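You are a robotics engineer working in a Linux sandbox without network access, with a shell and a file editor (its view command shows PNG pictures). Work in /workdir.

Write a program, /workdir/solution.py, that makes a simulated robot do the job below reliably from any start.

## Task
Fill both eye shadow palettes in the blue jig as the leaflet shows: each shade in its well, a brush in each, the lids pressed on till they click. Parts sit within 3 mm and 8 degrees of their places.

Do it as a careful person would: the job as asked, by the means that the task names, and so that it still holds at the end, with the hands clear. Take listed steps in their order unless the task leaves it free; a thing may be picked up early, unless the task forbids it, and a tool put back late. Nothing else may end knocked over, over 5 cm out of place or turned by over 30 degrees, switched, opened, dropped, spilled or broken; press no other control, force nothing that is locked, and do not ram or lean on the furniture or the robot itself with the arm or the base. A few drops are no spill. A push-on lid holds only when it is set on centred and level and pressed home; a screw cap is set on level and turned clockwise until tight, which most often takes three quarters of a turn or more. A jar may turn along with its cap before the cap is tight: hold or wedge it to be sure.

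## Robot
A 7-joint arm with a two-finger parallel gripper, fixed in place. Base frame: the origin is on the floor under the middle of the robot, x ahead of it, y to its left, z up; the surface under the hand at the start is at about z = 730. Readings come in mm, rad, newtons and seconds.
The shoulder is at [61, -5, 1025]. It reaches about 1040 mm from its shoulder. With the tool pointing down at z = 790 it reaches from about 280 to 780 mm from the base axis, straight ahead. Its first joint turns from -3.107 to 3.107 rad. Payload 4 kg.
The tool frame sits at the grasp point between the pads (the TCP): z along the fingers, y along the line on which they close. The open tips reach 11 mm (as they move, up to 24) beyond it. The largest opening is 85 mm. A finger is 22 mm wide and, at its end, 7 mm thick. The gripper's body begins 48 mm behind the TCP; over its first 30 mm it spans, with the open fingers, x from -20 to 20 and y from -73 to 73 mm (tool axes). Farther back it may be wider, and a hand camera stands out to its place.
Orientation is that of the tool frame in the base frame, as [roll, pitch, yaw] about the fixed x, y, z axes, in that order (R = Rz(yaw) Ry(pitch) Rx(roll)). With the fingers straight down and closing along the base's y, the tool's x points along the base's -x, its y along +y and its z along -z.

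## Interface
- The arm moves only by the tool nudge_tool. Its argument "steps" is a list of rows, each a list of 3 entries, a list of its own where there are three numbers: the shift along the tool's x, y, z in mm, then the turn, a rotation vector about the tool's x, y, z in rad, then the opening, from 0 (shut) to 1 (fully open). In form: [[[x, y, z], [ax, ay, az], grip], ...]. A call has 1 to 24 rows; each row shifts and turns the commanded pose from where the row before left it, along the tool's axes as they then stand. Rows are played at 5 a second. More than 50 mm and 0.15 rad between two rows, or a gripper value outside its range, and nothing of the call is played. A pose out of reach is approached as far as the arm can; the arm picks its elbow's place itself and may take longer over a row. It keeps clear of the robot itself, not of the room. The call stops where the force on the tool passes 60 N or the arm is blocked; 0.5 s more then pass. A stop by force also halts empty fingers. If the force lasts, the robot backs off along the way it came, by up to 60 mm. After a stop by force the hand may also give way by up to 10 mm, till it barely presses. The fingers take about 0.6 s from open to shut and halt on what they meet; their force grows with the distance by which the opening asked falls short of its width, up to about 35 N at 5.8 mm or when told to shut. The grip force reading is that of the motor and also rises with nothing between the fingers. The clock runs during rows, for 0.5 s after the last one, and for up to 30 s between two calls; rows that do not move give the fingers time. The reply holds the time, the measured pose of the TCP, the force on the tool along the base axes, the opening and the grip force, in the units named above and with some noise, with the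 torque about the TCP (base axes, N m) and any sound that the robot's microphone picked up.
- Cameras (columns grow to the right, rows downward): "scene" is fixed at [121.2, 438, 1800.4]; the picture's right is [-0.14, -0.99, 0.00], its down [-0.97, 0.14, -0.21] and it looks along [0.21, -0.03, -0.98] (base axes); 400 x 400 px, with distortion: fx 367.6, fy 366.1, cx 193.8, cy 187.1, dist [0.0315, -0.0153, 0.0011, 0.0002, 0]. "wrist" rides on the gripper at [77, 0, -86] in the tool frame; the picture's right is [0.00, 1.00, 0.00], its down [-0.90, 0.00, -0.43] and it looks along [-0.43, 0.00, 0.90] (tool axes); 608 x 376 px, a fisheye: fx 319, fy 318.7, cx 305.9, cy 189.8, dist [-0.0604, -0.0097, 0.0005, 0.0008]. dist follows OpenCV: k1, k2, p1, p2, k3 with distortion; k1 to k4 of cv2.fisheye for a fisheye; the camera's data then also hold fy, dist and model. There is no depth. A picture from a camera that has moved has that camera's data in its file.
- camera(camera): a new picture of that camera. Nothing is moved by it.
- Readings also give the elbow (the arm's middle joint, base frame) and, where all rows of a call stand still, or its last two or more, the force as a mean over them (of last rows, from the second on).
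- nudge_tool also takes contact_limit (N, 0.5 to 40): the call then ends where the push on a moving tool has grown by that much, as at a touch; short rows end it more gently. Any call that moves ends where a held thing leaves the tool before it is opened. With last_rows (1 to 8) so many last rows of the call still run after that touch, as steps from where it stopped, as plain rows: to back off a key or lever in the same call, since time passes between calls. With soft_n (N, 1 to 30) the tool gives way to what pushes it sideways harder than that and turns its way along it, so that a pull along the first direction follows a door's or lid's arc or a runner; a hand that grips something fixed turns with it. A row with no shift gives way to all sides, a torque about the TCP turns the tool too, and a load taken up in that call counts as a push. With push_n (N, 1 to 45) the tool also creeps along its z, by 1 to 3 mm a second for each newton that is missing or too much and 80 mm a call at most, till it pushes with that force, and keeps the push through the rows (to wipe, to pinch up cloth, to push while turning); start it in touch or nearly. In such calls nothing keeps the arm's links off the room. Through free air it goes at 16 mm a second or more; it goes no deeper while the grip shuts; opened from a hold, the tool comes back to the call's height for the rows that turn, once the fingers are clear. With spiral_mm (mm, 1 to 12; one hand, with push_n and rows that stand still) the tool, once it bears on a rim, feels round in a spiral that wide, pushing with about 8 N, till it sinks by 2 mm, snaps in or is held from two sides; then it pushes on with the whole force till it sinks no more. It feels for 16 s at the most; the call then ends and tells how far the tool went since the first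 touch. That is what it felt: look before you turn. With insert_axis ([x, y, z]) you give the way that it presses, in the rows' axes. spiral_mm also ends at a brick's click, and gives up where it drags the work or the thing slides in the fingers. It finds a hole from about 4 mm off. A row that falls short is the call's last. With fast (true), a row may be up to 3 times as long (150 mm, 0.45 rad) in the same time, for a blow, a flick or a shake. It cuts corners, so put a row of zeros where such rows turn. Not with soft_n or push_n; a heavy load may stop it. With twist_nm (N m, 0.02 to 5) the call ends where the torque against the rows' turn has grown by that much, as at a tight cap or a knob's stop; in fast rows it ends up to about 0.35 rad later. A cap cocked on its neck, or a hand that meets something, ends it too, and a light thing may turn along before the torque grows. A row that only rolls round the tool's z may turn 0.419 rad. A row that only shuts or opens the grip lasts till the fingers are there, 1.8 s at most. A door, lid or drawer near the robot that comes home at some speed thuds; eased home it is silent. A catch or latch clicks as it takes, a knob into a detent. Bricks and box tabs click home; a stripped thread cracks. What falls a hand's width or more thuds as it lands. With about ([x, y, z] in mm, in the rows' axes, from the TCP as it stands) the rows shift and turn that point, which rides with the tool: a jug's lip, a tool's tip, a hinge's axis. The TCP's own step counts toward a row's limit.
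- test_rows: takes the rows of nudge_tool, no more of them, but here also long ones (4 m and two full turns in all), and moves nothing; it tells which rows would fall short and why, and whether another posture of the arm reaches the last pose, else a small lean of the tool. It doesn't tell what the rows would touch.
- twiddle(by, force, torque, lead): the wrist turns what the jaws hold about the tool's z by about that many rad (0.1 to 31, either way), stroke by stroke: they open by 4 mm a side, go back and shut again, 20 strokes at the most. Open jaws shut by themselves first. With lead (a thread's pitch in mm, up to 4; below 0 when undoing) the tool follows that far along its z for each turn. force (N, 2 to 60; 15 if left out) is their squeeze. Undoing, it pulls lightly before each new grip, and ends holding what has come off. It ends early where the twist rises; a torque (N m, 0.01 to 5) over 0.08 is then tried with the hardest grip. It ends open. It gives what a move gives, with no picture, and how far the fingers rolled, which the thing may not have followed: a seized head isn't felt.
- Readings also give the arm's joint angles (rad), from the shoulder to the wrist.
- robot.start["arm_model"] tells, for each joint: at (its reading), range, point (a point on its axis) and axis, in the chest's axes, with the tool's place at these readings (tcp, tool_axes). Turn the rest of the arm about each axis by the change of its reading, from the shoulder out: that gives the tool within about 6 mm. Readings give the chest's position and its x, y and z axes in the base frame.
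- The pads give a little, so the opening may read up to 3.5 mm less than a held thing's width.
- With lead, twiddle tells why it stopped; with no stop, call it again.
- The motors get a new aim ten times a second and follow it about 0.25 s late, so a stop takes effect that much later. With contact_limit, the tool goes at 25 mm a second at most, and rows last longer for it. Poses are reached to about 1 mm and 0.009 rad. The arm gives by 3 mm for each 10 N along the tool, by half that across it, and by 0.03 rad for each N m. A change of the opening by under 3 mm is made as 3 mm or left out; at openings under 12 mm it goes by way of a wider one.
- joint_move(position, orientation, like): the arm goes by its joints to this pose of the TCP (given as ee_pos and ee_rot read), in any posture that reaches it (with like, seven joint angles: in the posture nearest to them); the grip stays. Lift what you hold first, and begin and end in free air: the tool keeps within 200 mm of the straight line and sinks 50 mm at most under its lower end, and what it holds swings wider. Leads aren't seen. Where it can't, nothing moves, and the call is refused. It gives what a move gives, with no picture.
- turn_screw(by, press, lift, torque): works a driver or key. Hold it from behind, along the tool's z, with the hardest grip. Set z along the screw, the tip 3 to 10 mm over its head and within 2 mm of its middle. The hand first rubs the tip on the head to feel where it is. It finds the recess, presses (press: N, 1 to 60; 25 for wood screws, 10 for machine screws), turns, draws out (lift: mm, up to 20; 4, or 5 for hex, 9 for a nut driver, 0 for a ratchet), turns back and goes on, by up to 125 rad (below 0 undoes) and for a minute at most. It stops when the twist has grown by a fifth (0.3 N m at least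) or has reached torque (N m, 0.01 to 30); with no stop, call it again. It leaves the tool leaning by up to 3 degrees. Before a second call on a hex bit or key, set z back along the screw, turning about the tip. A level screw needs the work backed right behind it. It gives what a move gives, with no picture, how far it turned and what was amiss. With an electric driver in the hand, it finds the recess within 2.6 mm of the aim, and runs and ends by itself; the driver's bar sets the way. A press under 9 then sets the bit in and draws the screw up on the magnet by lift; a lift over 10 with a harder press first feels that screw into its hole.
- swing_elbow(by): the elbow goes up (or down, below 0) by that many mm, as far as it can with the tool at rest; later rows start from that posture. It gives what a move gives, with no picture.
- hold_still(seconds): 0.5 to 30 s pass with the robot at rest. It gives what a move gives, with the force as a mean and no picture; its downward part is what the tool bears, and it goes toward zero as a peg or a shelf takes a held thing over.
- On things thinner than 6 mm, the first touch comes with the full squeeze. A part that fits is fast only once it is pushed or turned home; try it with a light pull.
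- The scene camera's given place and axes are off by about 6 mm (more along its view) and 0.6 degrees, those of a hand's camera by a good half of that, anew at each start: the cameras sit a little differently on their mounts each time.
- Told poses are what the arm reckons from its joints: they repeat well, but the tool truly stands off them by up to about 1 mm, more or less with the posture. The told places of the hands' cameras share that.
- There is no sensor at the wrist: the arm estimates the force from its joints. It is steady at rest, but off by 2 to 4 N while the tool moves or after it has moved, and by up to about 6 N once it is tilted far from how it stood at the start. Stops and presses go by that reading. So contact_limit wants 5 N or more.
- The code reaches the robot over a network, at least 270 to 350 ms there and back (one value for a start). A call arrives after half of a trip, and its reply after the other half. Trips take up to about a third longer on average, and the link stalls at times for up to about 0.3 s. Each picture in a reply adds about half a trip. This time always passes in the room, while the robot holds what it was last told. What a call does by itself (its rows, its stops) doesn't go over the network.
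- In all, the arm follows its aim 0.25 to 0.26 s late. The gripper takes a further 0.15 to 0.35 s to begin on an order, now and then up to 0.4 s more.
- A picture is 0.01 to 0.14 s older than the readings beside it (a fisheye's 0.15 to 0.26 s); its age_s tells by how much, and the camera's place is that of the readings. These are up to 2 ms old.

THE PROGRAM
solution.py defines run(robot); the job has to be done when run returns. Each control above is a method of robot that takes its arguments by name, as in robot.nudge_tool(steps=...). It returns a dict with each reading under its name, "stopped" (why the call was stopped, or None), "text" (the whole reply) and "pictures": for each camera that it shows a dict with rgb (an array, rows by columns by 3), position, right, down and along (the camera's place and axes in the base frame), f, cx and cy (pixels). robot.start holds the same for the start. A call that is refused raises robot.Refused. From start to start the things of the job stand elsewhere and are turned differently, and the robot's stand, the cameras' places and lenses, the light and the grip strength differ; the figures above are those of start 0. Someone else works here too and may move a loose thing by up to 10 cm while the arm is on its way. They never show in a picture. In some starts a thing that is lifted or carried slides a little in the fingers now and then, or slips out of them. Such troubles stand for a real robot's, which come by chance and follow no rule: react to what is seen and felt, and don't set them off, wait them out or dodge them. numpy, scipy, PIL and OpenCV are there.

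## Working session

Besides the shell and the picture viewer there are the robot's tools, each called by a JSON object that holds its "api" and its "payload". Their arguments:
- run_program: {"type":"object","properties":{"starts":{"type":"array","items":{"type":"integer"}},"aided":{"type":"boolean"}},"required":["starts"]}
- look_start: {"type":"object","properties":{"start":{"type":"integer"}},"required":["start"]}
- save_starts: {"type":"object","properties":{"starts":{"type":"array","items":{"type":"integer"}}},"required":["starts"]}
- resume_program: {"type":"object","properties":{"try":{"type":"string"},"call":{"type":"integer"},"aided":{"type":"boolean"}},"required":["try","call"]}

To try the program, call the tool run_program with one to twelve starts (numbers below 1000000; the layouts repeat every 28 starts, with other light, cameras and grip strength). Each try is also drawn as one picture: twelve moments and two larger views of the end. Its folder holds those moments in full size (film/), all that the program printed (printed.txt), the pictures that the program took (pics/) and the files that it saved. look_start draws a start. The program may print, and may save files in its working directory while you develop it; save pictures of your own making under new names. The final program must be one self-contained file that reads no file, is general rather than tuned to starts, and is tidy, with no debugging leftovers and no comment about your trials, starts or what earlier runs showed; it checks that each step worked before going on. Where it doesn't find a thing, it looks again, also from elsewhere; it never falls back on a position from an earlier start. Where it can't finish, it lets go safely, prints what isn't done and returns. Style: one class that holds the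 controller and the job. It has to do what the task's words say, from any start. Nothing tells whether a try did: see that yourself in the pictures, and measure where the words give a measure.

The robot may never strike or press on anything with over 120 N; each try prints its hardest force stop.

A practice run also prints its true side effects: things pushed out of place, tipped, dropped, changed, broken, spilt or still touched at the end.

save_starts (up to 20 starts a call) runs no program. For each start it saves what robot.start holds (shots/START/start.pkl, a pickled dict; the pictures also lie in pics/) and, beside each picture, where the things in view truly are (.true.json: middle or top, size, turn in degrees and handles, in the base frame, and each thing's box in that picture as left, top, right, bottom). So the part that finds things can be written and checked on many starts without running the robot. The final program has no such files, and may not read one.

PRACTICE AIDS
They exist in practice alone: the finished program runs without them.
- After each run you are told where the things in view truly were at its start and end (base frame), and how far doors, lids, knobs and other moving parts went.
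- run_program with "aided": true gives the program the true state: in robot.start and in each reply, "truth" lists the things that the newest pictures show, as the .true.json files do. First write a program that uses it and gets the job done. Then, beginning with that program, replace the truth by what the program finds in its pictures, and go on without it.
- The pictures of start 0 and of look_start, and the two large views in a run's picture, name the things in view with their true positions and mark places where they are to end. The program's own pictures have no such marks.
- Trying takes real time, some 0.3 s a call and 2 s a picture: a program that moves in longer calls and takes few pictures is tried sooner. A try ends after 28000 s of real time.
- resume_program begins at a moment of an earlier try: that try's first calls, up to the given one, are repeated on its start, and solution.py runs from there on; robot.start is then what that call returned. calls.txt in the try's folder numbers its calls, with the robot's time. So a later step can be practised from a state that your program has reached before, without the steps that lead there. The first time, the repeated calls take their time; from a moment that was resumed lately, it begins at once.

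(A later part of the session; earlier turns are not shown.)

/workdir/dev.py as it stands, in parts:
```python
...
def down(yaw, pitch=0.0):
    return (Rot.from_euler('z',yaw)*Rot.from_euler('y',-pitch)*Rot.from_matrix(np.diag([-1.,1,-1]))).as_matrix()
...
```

View /workdir/tmp/a.png

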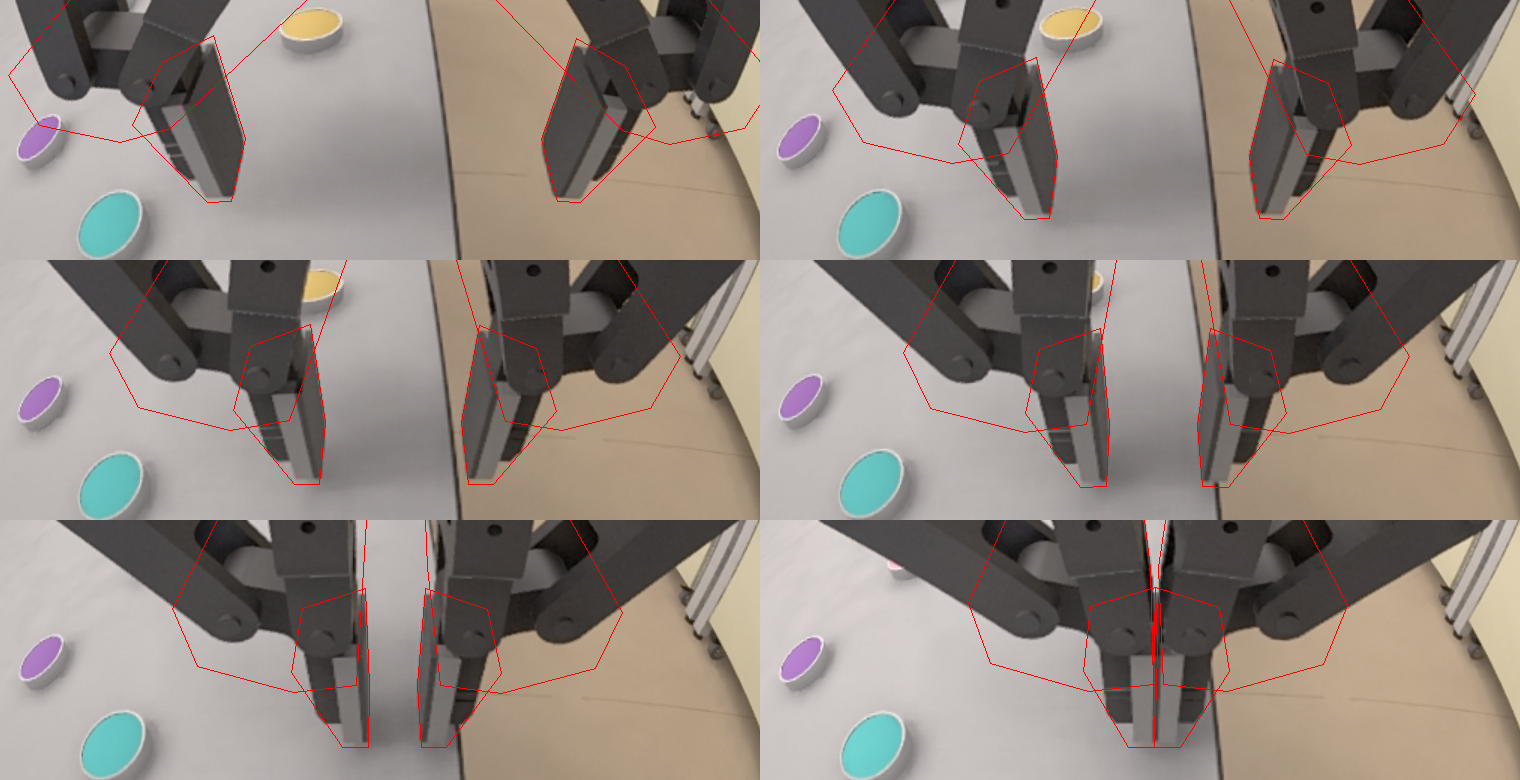

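```bash
cd /workdir; mkdir -p src; cat > src/00_head.py <<'EOF'
"""Fill two eye shadow palettes in the blue jig and press their lids on.

Lengths are in mm and angles in rad, in the base frame. A thing's pose is [x, y, z, roll, pitch, yaw]
of the middle of its underside, with its own x along its length. The hand's heading is the way that
its camera looks; the fingers close across it.
"""
from types import SimpleNamespace

import cv2
import numpy as np
from scipy import ndimage
from scipy.optimize import linear_sum_assignment
from scipy.spatial.transform import Rotation

UP = np.array([0.0, 0.0, 1.0])

# The robot.
FULL_GAP = 85.0
CAMERA_AT = np.array([77.0, 0.0, -86.0])
WRIST_BACK = 310.0
ARM_SPAN = 712.0
TABLE_GUESS = 730.0

# The jig; its x runs to the right and its y away from the label.
JIG_HALF = (115.0, 87.0)
JIG_THICK = 6.0
SCREW_AT = (108.0, 80.0)
SCREW_RADIUS = 3.8

# Weights of red, green and blue that bring a kind of edge out.
BLUE = np.array([-1.0, 0.0, 1.0])


class PaletteJob:
    """Drives the arm, reads the pictures and does the job."""

    def __init__(self, robot):
        self.robot = robot
        self.note(robot.start)
        self.aim = self.tcp.copy()
        self.aim_axes = self.axes.copy()
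        self.gap = min(self.opening, FULL_GAP)
        self.shoulder = np.add(robot.start["chest position"], robot.start["arm_model"]["point"][1])
        self.shoulder[:2] = robot.start["arm_model"]["point"][0][:2]
        self.heading = self.unwind(np.arctan2(-self.axes[1, 0], -self.axes[0, 0]), self.tcp)
        self.lean = 0.0
        self.table = TABLE_GUESS
        self.mount = np.zeros(6)
        self.jig = None

EOF
cat > src/10_geometry.py <<'EOF'
    # ------------------------------------------------------------------ geometry

    @staticmethod
    def unit(angle):
        return np.array([np.cos(angle), np.sin(angle), 0.0])

    @staticmethod
    def wrap(angle, period=2 * np.pi):
        return (angle + period / 2) % period - period / 2

    @staticmethod
    def turn_of(pose):
        return Rotation.from_euler("xyz", pose[3:6]).as_matrix()

    def to_base(self, pose, points):
        return np.asarray(points, float) @ self.turn_of(pose).T + pose[:3]

    def to_local(self, pose, points):
        return (np.asarray(points, float) - pose[:3]) @ self.turn_of(pose)

    @staticmethod
    def hand_axes(heading, lean):
        """The tool's axes; with lean above 0 the fingers point forward along the heading."""
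        return Rotation.from_euler("ZY", [heading, np.pi - lean]).as_matrix()

    @staticmethod
    def tip_length(gap):
        """How far the finger tips reach beyond the TCP; they swing on links 57 mm long."""
        return np.sqrt(57.15 ** 2 - (gap / 2 - 5.3) ** 2) - 33.2

    def bearing(self, point):
        return np.arctan2(point[1] - self.shoulder[1], point[0] - self.shoulder[0])

    def unwind(self, heading, point):
        """The value of a heading that lies within the last joint's range at this point."""
        middle = self.bearing(point) - np.pi
        return middle + self.wrap(heading - middle)

    def stretch(self, point, heading, lean):
        """The distance from the shoulder to the wrist for this pose of the hand."""
        return np.linalg.norm(point - WRIST_BACK * self.hand_axes(heading, lean)[:, 2] - self.shoulder)

    def within_reach(self, point, heading, lean=0.0):
        """The point, drawn toward the robot as far as the arm needs."""
        point = np.array(point, float)
        while self.stretch(point, heading, lean) > ARM_SPAN and np.hypot(*point[:2]) > 300:
            point -= 5 * self.unit(self.bearing(point))
        return point

EOF
cat > src/20_arm.py <<'EOF'
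    # ------------------------------------------------------------------ the arm

    def note(self, reply):
        self.reply = reply
        self.tcp = np.array(reply["ee_pos"], float)
        self.axes = Rotation.from_euler("xyz", reply["ee_rot"]).as_matrix()
        self.opening = reply["opening"]

    def move(self, point, heading=None, lean=None, step=45.0, rest=0, **limits):
        """Go straight to a pose. Returns why the arm stopped short, or None."""
        heading = self.heading if heading is None else heading
        lean = self.lean if lean is None else lean
        start = np.r_[self.aim, self.heading, self.lean]
        way = np.r_[point, heading, lean] - start
        count = int(np.ceil(max(1, np.linalg.norm(way[:3]) / step, np.linalg.norm(way[3:]) / 0.13)))
        poses = [start + way * min(i / count, 1) for i in range(1, count + rest + 1)]
        for first in range(0, len(poses), 24):
            rows = []
            for pose in poses[first:first + 24]:
                axes = self.hand_axes(*pose[3:])
                turn = Rotation.from_matrix(self.aim_axes.T @ axes).as_rotvec()
                rows.append([((pose[:3] - self.aim) @ self.aim_axes).tolist(), turn.tolist(), self.gap / FULL_GAP])
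                self.aim, self.aim_axes, (self.heading, self.lean) = pose[:3], axes, pose[3:]
            self.note(self.robot.nudge_tool(steps=rows, **limits))
            if self.reply["stopped"] or np.linalg.norm(self.tcp - self.aim) > 8:
                self.adopt_pose(turned=bool(np.abs(way[3:]).max() > 0.02))
                return self.reply["stopped"] or "the arm fell short"
        return None

    def adopt_pose(self, turned):
        """After a stop the next rows begin where the tool stands."""
        self.aim = self.tcp.copy()
        if turned:
            self.aim_axes = self.axes.copy()
            self.heading += self.wrap(np.arctan2(-self.axes[0, 1], -self.axes[1, 1]) + np.pi * 0 - self.heading) * 0
            self.heading += self.wrap(np.arctan2(-self.axes[0, 1], self.axes[1, 1]) - self.heading)
            self.lean = np.arcsin(self.axes[:, 2] @ self.unit(self.heading))

    def go(self, point, heading=None, lean=None):
        """A move through free air, which has to arrive."""
        why = self.move(point, heading, lean)
        if why:
            raise RuntimeError(f"a move was stopped ({why})")

    def set_gap(self, gap):
        self.gap = float(np.clip(gap, 0, FULL_GAP))
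        self.move(self.aim)

    def feel_down(self, depth, limit=6.0, step=0.8):
        """Sink slowly till something is felt; tells whether it was."""
        return self.move(self.aim - depth * UP, step=step, contact_limit=limit) is not None

EOF
cat > src/30_camera.py <<'EOF'
    # ------------------------------------------------------------------ pictures

    def look(self):
        """A picture of the wrist camera, placed by the tool's pose."""
        view = self.view_of(self.robot.camera(camera="wrist")["pictures"]["wrist"])
        view.tcp, view.tool, view.opening = self.tcp, self.axes, self.opening
        self.place_camera(view, self.mount)
        self.mask_hand(view)
        return view

    @staticmethod
    def view_of(picture):
        rgb = np.asarray(picture["rgb"], np.float32)
        axes = np.array([picture["right"], picture["down"], picture["along"]], float)
        return SimpleNamespace(
            rgb=rgb, seen=np.ones(rgb.shape[:2], np.uint8), origin=np.array(picture["position"], float),
            axes=axes, told_axes=axes, fisheye=picture.get("model") == "fisheye",
            focal=np.array([picture["f"], picture.get("fy", picture["f"])]),
            centre=np.array([picture["cx"], picture["cy"]]), dist=np.r_[picture.get("dist", []), np.zeros(5)])

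    @staticmethod
    def place_camera(view, mount):
        """Apply the camera's shift (tool axes) and turn (its own axes) on its mount."""
        view.origin = view.tcp + view.tool @ (CAMERA_AT + mount[:3])
        view.axes = Rotation.from_rotvec(mount[3:]).as_matrix() @ view.told_axes

    def mask_hand(self, view):
        """Mark the fingers and the dark corners of the picture as not seen."""
        half, tip = view.opening / 2, self.tip_length(view.opening)
        pad = 11.5, [(half, tip), (half + 7, tip), (half + 16, tip - 32), (half, tip - 38)]
        links = 20, [(half, tip - 40), (half + 32, tip - 46), (72, -64), (half / 2, -64)]
        for side in (-1, 1):
            for width, shape in (pad, links):
                corners = np.array([(x, side * y, z) for x in (-width, width) for y, z in shape])
                pixels = self.project(view, view.tcp + corners @ view.tool.T)
                cv2.fillConvexPoly(view.seen, cv2.convexHull(pixels.round().astype(np.int32)), 0)
        rows, columns = np.indices(view.seen.shape)
        view.seen[np.hypot(columns - view.centre[0], rows - view.centre[1]) > 0.96 * view.focal[0]] = 0
        view.seen = cv2.erode(view.seen, np.ones((3, 3), np.uint8), borderValue=0)

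    @staticmethod
    def project(view, points):
        x, y, z = np.moveaxis((points - view.origin) @ view.axes.T, -1, 0)
        k = view.dist
        if view.fisheye:
            off = np.hypot(x, y) + 1e-9
            angle = np.minimum(np.arctan2(off, z), 1.5)
            scale = angle * np.polyval([k[3], k[2], k[1], k[0], 1], angle ** 2) / off
            flat = x * scale, y * scale
        else:
            x, y = np.clip([x / z, y / z], -1.2, 1.2)
            r2 = x * x + y * y
            scale = np.polyval([k[4], k[1], k[0], 1], r2)
            flat = (x * scale + 2 * k[2] * x * y + k[3] * (r2 + 2 * x * x),
                    y * scale + 2 * k[3] * x * y + k[2] * (r2 + 2 * y * y))
        return np.stack(flat, -1) * view.focal + view.centre

    @staticmethod
    def sample(view, pixels):
        """The colours at a grid of pixels, and which of them are seen."""
        pixels = pixels.astype(np.float32)
        return (cv2.remap(view.rgb, pixels, None, cv2.INTER_CUBIC),
                cv2.remap(view.seen, pixels, None, cv2.INTER_NEAREST) > 0)

    def grid(self, pose, half, cell):
        """Points on a level sheet round a pose: columns run along its x, rows along its y."""
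        x, y = np.meshgrid(*[np.arange(-(h // cell), h // cell + 1) * cell for h in half])
        return self.to_base(pose, np.stack([x, y, 0 * x], -1))

    def from_above(self, view, points):
        return self.sample(view, self.project(view, points))

    def best_boxes(self, feature, points, half, pattern, count=1):
        """Where a pattern matches a map best, over all turns: a list of (score, pose).

        pattern(x, y) gives a box's positive and negative zones; the score is the difference of their means.
        """
        along = points[0, 1] - points[0, 0]
        cell, base_yaw = np.linalg.norm(along), np.arctan2(along[1], along[0])
        span = np.arange(-((np.hypot(*half) + 16) // cell), (np.hypot(*half) + 16) // cell + 1) * cell
        x, y = np.meshgrid(span, span)
        best, turns = np.full(feature.shape, -np.inf, np.float32), np.zeros(feature.shape)
        for turn in np.linspace(0, np.pi, 72, endpoint=False):
            plus, minus = pattern(np.abs(x * np.cos(turn) + y * np.sin(turn)) - half[0],
                                  np.abs(y * np.cos(turn) - x * np.sin(turn)) - half[1])
            kernel = (plus / plus.sum() - minus / minus.sum()).astype(np.float32)
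            score = cv2.filter2D(feature.astype(np.float32), -1, kernel, borderType=cv2.BORDER_CONSTANT)
            turns[score > best] = turn
            best = np.maximum(best, score)
        found = []
        for _ in range(count):
            at = np.unravel_index(best.argmax(), best.shape)
            pose = np.r_[points[at], 0, 0, base_yaw + turns[at]]
            found.append((float(best[at]), pose))
            best[(np.abs(self.to_local(pose, points)[..., :2]) < 1.2 * np.array(half)).all(-1)] = -np.inf
        return found

    @staticmethod
    def solid(x, y):
        """The pattern of a filled box; x and y tell how far a point lies outside its ends and sides."""
        out = np.maximum(x, y)
        return out < 0, (out > 2) & (out < 14)

    # ------------------------------------------------------------------ fitting outlines

    @staticmethod
    def circle(x, y, z, radius, count):
        """Edge points and their directions; the inside is on the left, seen from above."""
        angles = np.linspace(0, 2 * np.pi, count, endpoint=False)
        out = np.stack([np.cos(angles), np.sin(angles), 0 * angles], -1)
        return np.array([x, y, z]) + radius * out, np.cross(UP, out)

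    def box_outline(self, half, profile, eye, margin, inner=False, spacing=3.0):
        """The silhouette of a box's four walls from the eye. profile lists corners as (outward, height)."""
        profile = np.asarray(profile, float)
        points, directions = [], []
        for side in range(4):
            out, along = self.unit(side * np.pi / 2), self.unit((side + 1) * np.pi / 2)
            reach, length = half[side % 2] + profile[:, 0], half[1 - side % 2] - margin
            slant = (reach - eye @ out) / (eye[2] - profile[:, 1])
            pick = slant.argmin() if inner else slant.argmax()
            steps = np.linspace(-length, length, int(2 * length / spacing) + 1)[:, None]
            points.append(reach[pick] * out + profile[pick, 1] * UP + steps * along)
            directions.append(np.ones_like(steps) * (-along if inner else along))
        return np.vstack(points), np.vstack(directions)

    def find_edges(self, view, pose, outline, reach):
        """Search across an outline for the steepest fall of its tint.

        Returns the model points that are in view, the edge's pixels and normals, and which are clear.
        """
        parts = outline(self.to_local(pose, view.origin))
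        points, directions = (np.vstack([part[i] for part in parts]) for i in (0, 1))
        tints = np.vstack([np.tile(part[2], (len(part[0]), 1)) for part in parts])
        pixels = self.project(view, self.to_base(pose, points))
        along = self.project(view, self.to_base(pose, points + 0.1 * directions)) - pixels
        along /= np.linalg.norm(along, axis=1, keepdims=True)
        normals = np.stack([-along[:, 1], along[:, 0]], -1)
        offsets = np.arange(-reach - 1, reach + 1.01, 0.25)
        lines = pixels[:, None] + offsets[:, None] * normals[:, None]
        colours, seen = zip(*[self.sample(view, lines + shift * along[:, None]) for shift in (-1, 0, 1)])
        level = np.einsum("ntc,nc->nt", np.mean(colours, 0), tints)
        fall = -4 * ndimage.gaussian_filter1d(level, 2.0, axis=1, order=1, mode="nearest")
        rank = fall * np.exp(-0.5 * (offsets / reach) ** 2) * seen[1]
        peak = rank[:, 2:-2].argmax(1) + 2
        index = np.arange(len(peak))
        for _ in range(3):
            peak = np.clip(peak + np.sign(fall[index, peak + 1] - fall[index, peak - 1]).astype(int)
                           * (np.maximum(fall[index, peak + 1], fall[index, peak - 1]) > fall[index, peak]),
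                           1, len(offsets) - 2)
        before, top, after = (fall[index, peak + i] for i in (-1, 0, 1))
        fine = 0.125 * np.clip((before - after) / np.minimum(before - 2 * top + after, -1e-6), -1, 1)
        clear = (top > 4) & (top >= np.maximum(before, after)) & seen[1][index, peak]
        visible = seen[1][:, np.abs(offsets) <= 2].all(1)
        edges = pixels + (offsets[peak] + fine)[:, None] * normals
        return points[visible], edges[visible], normals[visible], clear[visible]

    def fit(self, views, outline, pose, slack, reaches, mount_slack=None):
        """Move a pose till its outline lies on the edges in the views.

        slack tells how far each entry may be off, reaches how far (px) each round searches. With mount_slack
        the camera's mount is fitted too. Returns the pose and the share of the outline that was matched.
        """
        prior = np.r_[pose, self.mount]
        spread = np.r_[slack, np.zeros(6) if mount_slack is None else mount_slack]
        free = np.flatnonzero(spread)
        state, share = prior.copy(), 0.0

        def misses(trial):
            if mount_slack is not None:
                for view in views:
                    self.place_camera(view, trial[6:])
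            return np.concatenate([((self.project(view, self.to_base(trial, points)) - edges) * normals).sum(1)
                                   for view, (points, edges, normals, _) in zip(views, found)])

        for reach in reaches:
            found = [self.find_edges(view, state, outline, reach) for view in views]
            clear = np.concatenate([part[3] for part in found])
            if clear.sum() < 12:
                return np.array(pose, float), 0.0
            miss = misses(state)
            slopes = np.stack([(misses(state + 1e-3 * spread[i] * np.eye(12)[i]) - miss) / 1e-3 for i in free], 1)
            for scale in (reach, reach / 2, reach / 4, reach / 6, reach / 6):
                weights = clear / (1 + (miss / max(scale, 0.4)) ** 2) ** 2
                drift = (state - prior)[free] / spread[free]
                step = np.linalg.solve(slopes.T @ (weights[:, None] * slopes) + np.eye(len(free)),
                                       -slopes.T @ (weights * miss) - drift)
                state[free] += step * spread[free]
                miss = misses(state)
            share = float(np.mean(clear & (np.abs(miss) < 1.0)))
        self.mount = state[6:]
        return state[:6], share

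EOF
cat > src/40_jig.py <<'EOF'
    # ------------------------------------------------------------------ the jig

    def jig_outline(self, eye):
        plate = self.box_outline(JIG_HALF, [(0, 0), (0, JIG_THICK)], eye, margin=10, spacing=8) + (BLUE,)
        screws = [self.circle(x * SCREW_AT[0], y * SCREW_AT[1], JIG_THICK + 0.2, SCREW_RADIUS, 16) + (-BLUE,)
                  for x in (-1, 1) for y in (-1, 1)]
        return [plate] + screws

    def spot_jig(self, view):
        """The best guess at the jig in one picture, and how well it matches."""
        points = self.grid(np.r_[view.origin[:2], self.table + JIG_THICK, 0, 0, 0], (800, 800), 5)
        rgb, seen = self.from_above(view, points)
        blue = seen & (rgb @ BLUE > 0.2 * (rgb[..., 0] + rgb[..., 2] + 20))
        score, pose = self.best_boxes(blue, points, JIG_HALF, self.solid)[0]
        pose[2] = self.table
        return score, pose

    def face_jig(self, view, pose):
        """Turn the jig's pose so that its white label is in front."""
        strip = np.stack(np.meshgrid(np.linspace(-25, 25, 11), np.linspace(-85, -73, 7), JIG_THICK), -1)[:, :, 0]
        poses = [pose, pose + [0, 0, 0, 0, 0, np.pi]]
        blues = [np.mean(self.from_above(view, self.to_base(option, strip))[0] @ BLUE) for option in poses]
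        return poses[int(np.argmin(blues))]

    def find_jig(self):
        """Take a hint from the fixed camera, then look for the jig with the wrist camera."""
        score, hint = self.spot_jig(self.view_of(self.robot.start["pictures"]["scene"]))
        bearings = [self.bearing(hint)] if score > 0.3 else []
        bearings += [self.bearing(self.tcp) + turn for turn in (0, 0.5, -0.5, 1.0, -1.0)]
        for bearing in bearings:
            point = self.shoulder + 470 * self.unit(bearing)
            point[2] = self.table + 250
            self.go(point, bearing - 0.4)
            view = self.look()
            score, pose = self.spot_jig(view)
            if score > 0.65:
                pose, share = self.fit([view], self.jig_outline, pose, [10, 10, 5, 0, 0, 0.1], (10, 5, 3))
                if share > 0.5:
                    pose[2] = self.table
                    self.jig = self.face_jig(view, pose)
                    return
        raise RuntimeError("the blue jig was not found")

    def look_from(self, x, y, height, turn):
        """A picture with the camera over a point of the jig's frame, turned from looking along its x."""
        spot = self.to_base(self.jig, [x, y, height])
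        heading = self.unwind(self.jig[5] + turn, spot)
        self.go(self.within_reach(spot + CAMERA_AT[0] * self.unit(heading), heading), heading, 0.0)
        return self.look()

    def calibrate(self):
        """Feel the jig's height; fit its place and the camera's mount to views from several sides."""
        views = [self.look_from(-110, 0, 170, 0), self.look_from(-105, 0, 100, 0)]
        self.go(self.to_base(self.jig, [0, 0, JIG_THICK + 12 + self.tip_length(self.opening)]))
        if not self.feel_down(24):
            raise RuntimeError("the jig was not felt under the fingers")
        self.table = self.tcp[2] - self.tip_length(self.opening) - JIG_THICK
        self.jig[2] = self.table
        self.go(self.aim + 60 * UP)
        views += [self.look_from(-60, 60, 150, -np.pi / 4), self.look_from(0, 85, 130, -np.pi / 2),
                  self.look_from(105, 0, 100, np.pi), self.look_from(110, 0, 170, np.pi)]
        self.jig, share = self.fit(views, self.jig_outline, self.jig, [10, 10, 0, 0, 0, 0.1], (14, 8, 4, 2, 2),
                                   mount_slack=[4, 4, 4, 0.008, 0.008, 0.008])
        if share < 0.6:
            raise RuntimeError("the wrist camera could not be calibrated on the jig")
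        return views

EOF
cat > devtail.py <<'EOF'

# ---- development only
import pickle, time
class Dev(PaletteJob):
    def __init__(s, robot):
        s.log=[]; s.tag=''; s.trace=open('trace.txt','w')
        super().__init__(robot)
    def say(s,*a):
        print(*[np.round(x,2).tolist() if isinstance(x,(np.ndarray,float,np.floating)) else x for x in a],file=s.trace); s.trace.flush()
    def look(s):
        import inspect
        cam=s.robot.camera
        def spy(**k):
            r=cam(**k); s.truth=r.get('truth'); return r
        rob=s.robot; s.robot=SimpleNamespace(camera=spy)
        try: v=super().look()
        finally: s.robot=rob
        v.tag=s.tag or '<'.join(f.function for f in inspect.stack()[1:4]); v.truth=s.truth; v.index=len(s.log); s.log.append(v); s.say('LOOK',v.index,v.tag); return v
    def move(s,point,*a,**k):
        why=super().move(point,*a,**k); r=s.reply
        s.say('  mv',r['t'],np.array(point,float),'h',np.degrees(s.heading),'l',s.lean,'err',s.tcp-point,'F',r['force'],'o',r['opening'],r['gripper_force'],'q',np.array(r['joint angles']),(why or '')[:70],[l for l in r['text'].split('\n') if 'sound' in l or 'heard' in l] or '')
        return why
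    def fit(s,views,outline,pose,*a,**k):
        p,sh=super().fit(views,outline,pose,*a,**k)
        s.say('  fit',[v.index for v in views],getattr(outline,'__name__',''),p[:3],np.degrees(p[3:]),'moved',(p-pose)[:3],'share',sh); return p,sh
    def dump(s):
        out=[]
        for v in s.log:
            d=dict(vars(v)); d['rgb']=cv2.imencode('.png',v.rgb.astype(np.uint8))[1]; d['seen']=None; out.append(d)
        pickle.dump(dict(views=out,state={k:getattr(s,k,None) for k in ('mount','jig','table','shoulder','things')}),open('log.pkl','wb'))
EOF
cat > build.sh <<'EOF'
#!/bin/bash
# build.sh [experiment.py]
cd /workdir; cat src/*.py > job.py
if [ -n "$1" ]; then cat job.py devtail.py $1 > solution.py; else cp job.py solution.py; fi
python3 -c "import ast;ast.parse(open('solution.py').read())"
EOF
chmod +x build.sh
cat > exp1.py <<'EOF'
def run(robot):
    s=Dev(robot)
    try:
        s.find_jig(); s.calibrate(); s.say('mount',s.mount[:3],s.mount[3:]*100,s.jig,s.table)
        s.tag='survey'
        for a in [(-130,-70,200,np.pi),(-170,70,200,np.pi),(0,0,200,-np.pi/2),(130,-90,200,0),(200,70,200,0)]: s.look_from(*a)
        T={}
        for v in s.log:
            for t in v.truth: T[t['name']+str(np.round(np.array(t['centre'])/10))]=t
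        s.set_gap(40)
        for t in T.values():
            if 'shadow' in t['name'] and t['name'].split()[0] in ('grey','black','cream','brown','pink','gold'):
                c=np.array(t['centre']); c[2]=s.table+70
                if s.stretch(c,0,0)>700: continue
                s.tag=t['name']; h=s.unwind(s.bearing(c)-0.6,c)
                s.go(s.aim*[1,1,0]+UP*(s.table+130)); s.go(c+UP*60,h); s.go(c-UP*25); s.look()
    finally: s.dump()
EOF
./build.sh exp1.py; python3 -c "
from job import *
print(np.round(PaletteJob.hand_axes(0,0.3),2)); import dev; print(np.round(dev.down(0,0.3),2), [round(PaletteJob.tip_length(g),1) for g in (85,70.6,56.6,40.6,26.5,14.4,0)])"
```

```text
[[-0.96  0.    0.3 ]
 [ 0.    1.    0.  ]
 [-0.3   0.   -0.96]]
[[-0.96  0.    0.3 ]
 [ 0.    1.    0.  ]
 [-0.3   0.   -0.96]] [np.float64(10.2), np.float64(15.4), np.float64(19.1), np.float64(21.9), np.float64(23.4), np.float64(23.9), np.float64(23.7)]
```

{"api": "run_program", "payload": {"starts": [0,3,9,13], "aided": true}}

```text
start 0: the program ran to its end; ended at 71 s after 44 calls; force stops 0; side effects: none; picture: runs/006_start0/film.png
truly, at the start (base frame, mm): white palette case middle [121.0, 548.0, 735.0], turned -42.0 degrees; cream eye shadow middle [493.0, 300.0, 734.0], turned 163.0 degrees; gold eye shadow middle [533.0, 546.0, 734.0], turned -15.0 degrees; orange eye shadow middle [436.0, 285.0, 734.0], turned 40.0 degrees; pink eye shadow middle [431.0, 219.0, 734.0], turned 176.0 degrees; red eye shadow middle [552.0, 94.0, 734.0], turned 138.0 degrees; brown eye shadow middle [555.0, 188.0, 734.0], turned 127.0 degrees; double-ended brush middle [291.0, 330.0, 743.0], turned -50.0 degrees; black palette case middle [174.0, 624.0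, 735.0], turned -44.0 degrees; grey eye shadow middle [555.0, 335.0, 734.0], turned -44.0 degrees; green eye shadow middle [781.0, 329.0, 734.0], turned 177.0 degrees; teal eye shadow middle [585.0, 482.0, 734.0], turned -103.0 degrees; blue eye shadow middle [628.0, 352.0, 734.0], turned -74.0 degrees; purple eye shadow middle [404.0, 647.0, 734.0], turned 103.0 degrees; black eye shadow middle [474.0, 613.0, 734.0], turned -159.0 degrees; double-ended brush middle [322.0, 355.0, 743.0], turned -50.0 degrees
truly, at the end (base frame, mm): white palette case middle [121.0, 548.0, 735.0], turned -42.0 degrees; cream eye shadow middle [493.0, 300.0, 734.0], turned 163.0 degrees; gold eye shadow middle [533.0, 546.0, 734.0], turned -15.0 degrees; orange eye shadow middle [436.0, 285.0, 734.0], turned 40.0 degrees; pink eye shadow middle [431.0, 219.0, 734.0], turned 176.0 degrees; red eye shadow middle [552.0, 94.0, 734.0], turned 138.0 degrees; brown eye shadow middle [555.0, 188.0, 734.0], turned 127.0 degrees; double-ended brush middle [291.0, 330.0, 743.0], turned -50.0 degrees; black palette case middle [174.0, 624.0, 735.0], turned -44.0 degrees; grey eye shadow middle [555.0, 335.0, 734.0], turned -44.0 degrees; teal eye shadow middle [585.0, 482.0, 734.0], turned -103.0 degrees; blue eye shadow middle [628.0, 352.0, 734.0], turned -74.0 degrees; purple eye shadow middle [404.0, 647.0, 734.0], turned 103.0 degrees; black eye shadow middle [474.0, 613.0, 734.0], turned -159.0 degrees; double-ended brush middle [322.0, 355.0, 743.0], turned -50.0 degrees; clear palette lid middle [231.0, 678.0, 736.0], turned -46.0 degrees

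start 3: the program ran to its end; ended at 73 s after 52 calls; force stops 0; side effects: none; picture: runs/006_start3/film.png
truly, at the start (base frame, mm): white palette case middle [117.0, 365.0, 735.0], turned 133.0 degrees; cream eye shadow middle [461.0, 471.0, 734.0], turned 122.0 degrees; gold eye shadow middle [666.0, 96.0, 734.0], turned 171.0 degrees; orange eye shadow middle [773.0, 220.0, 734.0], turned 90.0 degrees; pink eye shadow middle [374.0, 80.0, 734.0], turned 29.0 degrees; red eye shadow middle [728.0, 42.0, 734.0], turned 174.0 degrees; brown eye shadow middle [541.0, 170.0, 734.0], turned 162.0 degrees; double-ended brush middle [258.0, 233.0, 743.0], turned -63.0 degrees; black palette case middle [152.0, 448.0, 735.0], turned -43.0 degrees; grey eye shadow middle [636.0, 294.0, 734.0], turned 169.0 degrees; green eye shadow middle [586.0, 224.0, 734.0], turned -46.0 degrees; teal eye shadow middle [561.0, -2.0, 734.0], turned 158.0 degrees; blue eye shadow middle [567.0, 278.0, 734.0], turned -148.0 degrees; purple eye shadow middle [560.0, 365.0, 734.0], turned 141.0 degrees; black eye shadow middle [678.0, 164.0, 734.0], turned -57.0 degrees; double-ended brush middle [294.0, 251.0, 743.0], turned -63.0 degrees
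truly, at the end (base frame, mm): white palette case middle [117.0, 365.0, 735.0], turned 133.0 degrees; cream eye shadow middle [461.0, 471.0, 734.0], turned 122.0 degrees; gold eye shadow middle [666.0, 96.0, 734.0], turned 171.0 degrees; pink eye shadow middle [374.0, 80.0, 734.0], turned 29.0 degrees; red eye shadow middle [728.0, 42.0, 734.0], turned 174.0 degrees; brown eye shadow middle [541.0, 170.0, 734.0], turned 162.0 degrees; double-ended brush middle [258.0, 233.0, 743.0], turned -63.0 degrees; black palette case middle [152.0, 448.0, 735.0], turned -43.0 degrees; grey eye shadow middle [636.0, 294.0, 734.0], turned 169.0 degrees; green eye shadow middle [586.0, 224.0, 734.0], turned -46.0 degrees; teal eye shadow middle [561.0, -2.0, 734.0], turned 158.0 degrees; blue eye shadow middle [567.0, 278.0, 734.0], turned -148.0 degrees; purple eye shadow middle [560.0, 365.0, 734.0], turned 141.0 degrees; black eye shadow middle [678.0, 164.0, 734.0], turned -57.0 degrees; clear palette lid middle [217.0, 545.0, 736.0], turned -45.0 degrees; clear palette lid middle [404.0, 689.0, 736.0], turned 36.0 degrees

start 9: the program ran to its end; ended at 66 s after 44 calls; force stops 0; side effects: none; picture: runs/006_start9/film.png
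truly, at the start (base frame, mm): white palette case middle [26.0, 627.0, 735.0], turned -38.0 degrees; cream eye shadow middle [456.0, 169.0, 734.0], turned 107.0 degrees; gold eye shadow middle [503.0, 564.0, 734.0], turned 34.0 degrees; orange eye shadow middle [464.0, 368.0, 734.0], turned 67.0 degrees; pink eye shadow middle [680.0, 351.0, 734.0], turned -95.0 degrees; red eye shadow middle [360.0, 363.0, 734.0], turned -47.0 degrees; brown eye shadow middle [650.0, 250.0, 734.0], turned 35.0 degrees; double-ended brush middle [191.0, 424.0, 743.0], turned -53.0 degrees; black palette case middle [92.0, 691.0, 735.0], turned -44.0 degrees; grey eye shadow middle [415.0, 269.0, 734.0], turned 44.0 degrees; green eye shadow middle [264.0, 342.0, 734.0], turned -174.0 degrees; teal eye shadow middle [563.0, 167.0, 734.0], turned 6.0 degrees; blue eye shadow middle [492.0, 433.0, 734.0], turned 11.0 degrees; purple eye shadow middle [559.0, 617.0, 734.0], turned -4.0 degrees; black eye shadow middle [488.0, 291.0, 734.0], turned 53.0 degrees; double-ended brush middle [223.0, 448.0, 743.0], turned -53.0 degrees
truly, at the end (base frame, mm): white palette case middle [26.0, 627.0, 735.0], turned -38.0 degrees; cream eye shadow middle [456.0, 169.0, 734.0], turned 107.0 degrees; gold eye shadow middle [503.0, 564.0, 734.0], turned 34.0 degrees; orange eye shadow middle [464.0, 368.0, 734.0], turned 67.0 degrees; pink eye shadow middle [680.0, 351.0, 734.0], turned -95.0 degrees; red eye shadow middle [360.0, 363.0, 734.0], turned -47.0 degrees; brown eye shadow middle [650.0, 250.0, 734.0], turned 35.0 degrees; double-ended brush middle [191.0, 424.0, 743.0], turned -53.0 degrees; black palette case middle [92.0, 691.0, 735.0], turned -44.0 degrees; grey eye shadow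 middle [415.0, 269.0, 734.0], turned 44.0 degrees; teal eye shadow middle [563.0, 167.0, 734.0], turned 6.0 degrees; blue eye shadow middle [492.0, 433.0, 734.0], turned 11.0 degrees; purple eye shadow middle [559.0, 617.0, 734.0], turned -4.0 degrees; black eye shadow middle [488.0, 291.0, 734.0], turned 53.0 degrees; double-ended brush middle [223.0, 448.0, 743.0], turned -53.0 degrees; clear palette lid middle [191.0, 721.0, 736.0], turned -44.0 degrees

start 13: the program crashed; ended at 3 s after 1 calls; force stops 0; side effects: none; picture: runs/006_start13/film.png
truly, at the start (base frame, mm): white palette case middle [100.0, 414.0, 735.0], turned -56.0 degrees; cream eye shadow middle [701.0, 91.0, 734.0], turned 36.0 degrees; gold eye shadow middle [307.0, 158.0, 734.0], turned -8.0 degrees; orange eye shadow middle [569.0, 139.0, 734.0], turned -142.0 degrees; pink eye shadow middle [551.0, -79.0, 734.0], turned 25.0 degrees; red eye shadow middle [532.0, 244.0, 734.0], turned -112.0 degrees; brown eye shadow middle [484.0, 6.0, 734.0], turned 141.0 degrees; double-ended brush middle [247.0, 248.0, 743.0], turned -31.0 degrees; black palette case middle [158.0, 488.0, 735.0], turned -43.0 degrees; grey eye shadow middle [568.0, 354.0, 734.0], turned 134.0 degrees; green eye shadow middle [574.0, 203.0, 734.0], turned 174.0 degrees; teal eye shadow middle [824.0, 231.0, 734.0], turned 40.0 degrees; blue eye shadow middle [613.0, 85.0, 734.0], turned -65.0 degrees; purple eye shadow middle [401.0, 152.0, 734.0], turned -179.0 degrees; black eye shadow middle [393.0, 69.0, 734.0], turned -43.0 degrees; double-ended brush middle [268.0, 283.0, 743.0], turned -31.0 degrees
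truly, at the end (base frame, mm): white palette case middle [100.0, 414.0, 735.0], turned -56.0 degrees; cream eye shadow middle [701.0, 91.0, 734.0], turned 36.0 degrees; gold eye shadow middle [307.0, 158.0, 734.0], turned -8.0 degrees; orange eye shadow middle [569.0, 139.0, 734.0], turned -142.0 degrees; pink eye shadow middle [551.0, -79.0, 734.0], turned 25.0 degrees; red eye shadow middle [532.0, 244.0, 734.0], turned -112.0 degrees; brown eye shadow middle [484.0, 6.0, 734.0], turned 141.0 degrees; double-ended brush middle [247.0, 248.0, 743.0], turned -31.0 degrees; black palette case middle [158.0, 488.0, 735.0], turned -43.0 degrees; grey eye shadow middle [568.0, 354.0, 734.0], turned 134.0 degrees; green eye shadow middle [574.0, 203.0, 734.0], turned 174.0 degrees; teal eye shadow middle [824.0, 231.0, 734.0], turned 40.0 degrees; blue eye shadow middle [613.0, 85.0, 734.0], turned -65.0 degrees; purple eye shadow middle [401.0, 152.0, 734.0], turned -179.0 degrees; black eye shadow middle [393.0, 69.0, 734.0], turned -43.0 degrees; double-ended brush middle [268.0, 283.0, 743.0], turned -31.0 degrees
Traceback (most recent call last):
  File "solution.py", line 445, in run
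    s.find_jig(); s.calibrate(); s.say('mount',s.mount[:3],s.mount[3:]*100,s.jig,s.table)
    ~~~~~~~~~~^^
  File "solution.py", line 377, in find_jig
    self.go(point, bearing - 0.4)
    ~~~~~~~^^^^^^^^^^^^^^^^^^^^^^
  File "solution.py", line 142, in go
    raise RuntimeError(f"a move was stopped ({why})")
RuntimeError: a move was stopped (the arm fell short)
```

```bash
cd /workdir; cut -c1-230 runs/006_start13/trace.txt; for s in 0 3 9; do grep -E "fit|mount" runs/006_start$s/trace.txt | cut -c1-200; done; grep mv runs/006_start3/trace.txt | head -14| cut -c1-230
cat > off.py <<'EOF'
import sys; sys.path.insert(0,'/workdir')
import pickle, glob, time, numpy as np, cv2
from types import SimpleNamespace
import job
from job import *
np.set_printoptions(precision=2,suppress=True,linewidth=200)
def save(name,rgb):
    rgb=np.clip(rgb,0,255).astype(np.uint8); cv2.imwrite(name,np.ascontiguousarray(rgb[:,:,::-1]) if rgb.ndim==3 else rgb)
def load(run):
    d=pickle.load(open(f'/workdir/runs/{run}/log.pkl','rb'))
    s=PaletteJob(SimpleNamespace(start=pickle.load(open('/workdir/shots/0/start.pkl','rb'))))
    for k,v in d['state'].items():
        if v is not None: setattr(s,k,v)
    V=[]
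    for v in d['views']:
        v=SimpleNamespace(**v); v.rgb=cv2.imdecode(v.rgb,1).astype(np.float32); v.seen=np.ones(v.rgb.shape[:2],np.uint8)
        s.place_camera(v,s.mount); s.mask_hand(v); V.append(v)
    return s,V
def sheet(ims,cols):
    h=max(i.shape[0] for i in ims); w=max(i.shape[1] for i in ims); out=np.zeros((h*-(-len(ims)//cols),w*cols,3),np.float32)
    for k,i in enumerate(ims):
        if i.ndim==2: i=np.dstack([i]*3)
        out[k//cols*h:k//cols*h+i.shape[0],k%cols*w:k%cols*w+i.shape[1]]=i
    return out
def up(v): return v.rgb[::-1,::-1]
EOF
python3 -c "
from off import *
s,V=load('006_start3')
G=s.grid(s.jig+[0,0,6,0,0,0],(660,360),2.2)
ims=[]
for v in V[:12]:
    rgb,seen=s.from_above(v,G); ims.append((rgb*seen[...,None])[::-1])
save('tmp/a.png',sheet(ims,3))
"
```

```text
  mv 3.3 [396.43, 328.2, 980.0] h -295.8 l 0.01 err [75.47, -298.4, 44.8] F [0.5, 0.4, 0.7] o 85.2 0.0 q [2.49, -1.2, 1.02, 1.63, 1.11, 2.05, 3.06] the arm fell short 
  fit [0] jig_outline [405.64, 472.29, 738.57] [0.0, 0.0, 135.08] moved [-0.55, -1.73, 8.57] share 0.99
  fit [1, 2, 3, 4, 5, 6] jig_outline [409.58, 474.66, 730.46] [0.0, 0.0, 315.18] moved [3.94, 2.37, 0.0] share 0.88
mount [-4.42, -1.11, 8.51] [0.11, -0.48, -0.14] [409.58, 474.66, 730.46, 0.0, 0.0, 5.5] 730.46
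  fit [0] jig_outline [412.94, 329.68, 729.53] [0.0, 0.0, 134.56] moved [0.01, 2.59, -0.47] share 0.96
  fit [1, 2, 3, 4, 5, 6] jig_outline [410.57, 332.24, 730.31] [0.0, 0.0, 314.78] moved [-2.36, 2.56, 0.0] share 0.9
mount [0.77, 1.2, -1.92] [-0.18, -0.46, -0.02] [410.57, 332.24, 730.31, 0.0, 0.0, 5.49] 730.31
  fit [0] jig_outline [336.39, 547.03, 734.62] [0.0, 0.0, 134.99] moved [0.61, -3.6, 4.62] share 0.99
  fit [1, 2, 3, 4, 5, 6] jig_outline [339.36, 544.31, 730.54] [0.0, 0.0, 314.89] moved [2.97, -2.72, 0.0] share 0.85
mount [-1.98, -1.41, 4.27] [0.01, 0.89, -0.21] [339.36, 544.31, 730.54, 0.0, 0.0, 5.5] 730.54
  mv 1.8 [394.55, 330.12, 980.0] h 21.7 l 0.0 err [-0.35, 0.18, -0.2] F [0.5, -1.2, 0.0] o 85.0 0.1 q [0.62, 0.45, -0.23, 1.5, 0.11, 1.2, 2.65]  
  mv 5.6 [389.78, 353.19, 900.0] h -45.44 l 0.0 err [-0.28, 0.31, -0.2] F [1.4, -1.8, -0.2] o 85.0 0.1 q [0.86, 0.56, 0.06, 1.6, -0.04, 1.0, 1.56]  
  mv 7.2 [393.29, 349.63, 830.0] h -45.44 l 0.0 err [0.51, 0.57, -0.1] F [1.6, -0.4, 0.1] o 85.0 0.0 q [0.83, 0.66, 0.04, 1.68, -0.03, 0.81, 1.57]  
  mv 8.9 [412.94, 329.68, 758.19] h -45.44 l 0.0 err [0.06, -0.58, 0.11] F [-0.6, 1.2, 0.6] o 85.0 0.1 q [0.78, 0.79, 0.04, 1.72, -0.05, 0.64, 1.64]  
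  mv 13.5 [412.94, 329.68, 734.19] h -45.44 l 0.0 err [-0.24, -0.28, 12.31] F [0.6, 0.1, 2.0] o 85.0 0.3 q [0.77, 0.81, 0.04, 1.73, -0.05, 0.61, 1.64] stopped in row 19: the force on the tool changed by as much as was ask 
  mv 14.7 [412.7, 329.4, 806.5] h -45.44 l 0.0 err [-0.2, 0.1, 0.0] F [-0.8, -0.4, -1.1] o 85.0 0.0 q [0.77, 0.7, 0.03, 1.7, -0.03, 0.74, 1.62]  
  mv 16.9 [413.0, 337.53, 880.31] h -90.44 l 0.0 err [0.0, 0.37, 0.09] F [0.9, 0.3, -2.4] o 85.0 0.1 q [0.93, 0.59, 0.26, 1.62, -0.18, 0.95, 0.96]  
  mv 19.6 [418.64, 335.29, 860.31] h -135.44 l 0.0 err [-0.14, 0.51, -0.71] F [0.6, 0.3, -0.7] o 85.0 0.0 q [1.04, 0.65, 0.46, 1.64, -0.34, 0.94, 0.32]  
  mv 23.4 [432.58, 309.73, 830.31] h -225.44 l 0.0 err [0.52, 0.67, -0.11] F [-1.7, 2.5, 0.5] o 85.0 0.1 q [1.2, 0.79, 0.84, 1.69, -0.69, 0.99, -0.89]  
  mv 25.2 [436.09, 306.17, 900.31] h -225.44 l 0.0 err [0.31, 0.03, -0.21] F [0.1, -1.4, -1.8] o 85.0 0.1 q [1.23, 0.7, 0.92, 1.62, -0.6, 1.14, -0.95]  
  mv 28.0 [215.08, 429.88, 930.31] h -225.22 l 0.0 err [-0.38, 0.12, -0.81] F [0.6, 0.1, -0.8] o 85.0 0.2 q [1.84, 0.61, 0.98, 1.67, -0.54, 1.16, -1.51]  
  mv 30.0 [286.29, 556.88, 930.31] h -225.22 l 0.0 err [-0.09, 0.72, -1.31] F [0.0, 0.5, 0.1] o 85.0 0.1 q [1.55, 0.9, 0.88, 1.06, -0.65, 1.44, -1.59]  
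  mv 33.9 [355.91, 278.0, 930.31] h -135.22 l 0.0 err [-0.01, 0.1, -0.21] F [-0.3, 0.4, -0.6] o 85.0 0.1 q [1.19, 0.39, 0.6, 1.83, -0.26, 1.0, 0.3]  
  mv 37.7 [492.48, 121.9, 930.31] h -45.22 l 0.0 err [0.72, 0.3, -0.71] F [-1.6, 0.2, -1.9] o 85.0 0.1 q [0.47, 0.46, 0.28, 1.68, -0.14, 1.03, 2.21]  
```

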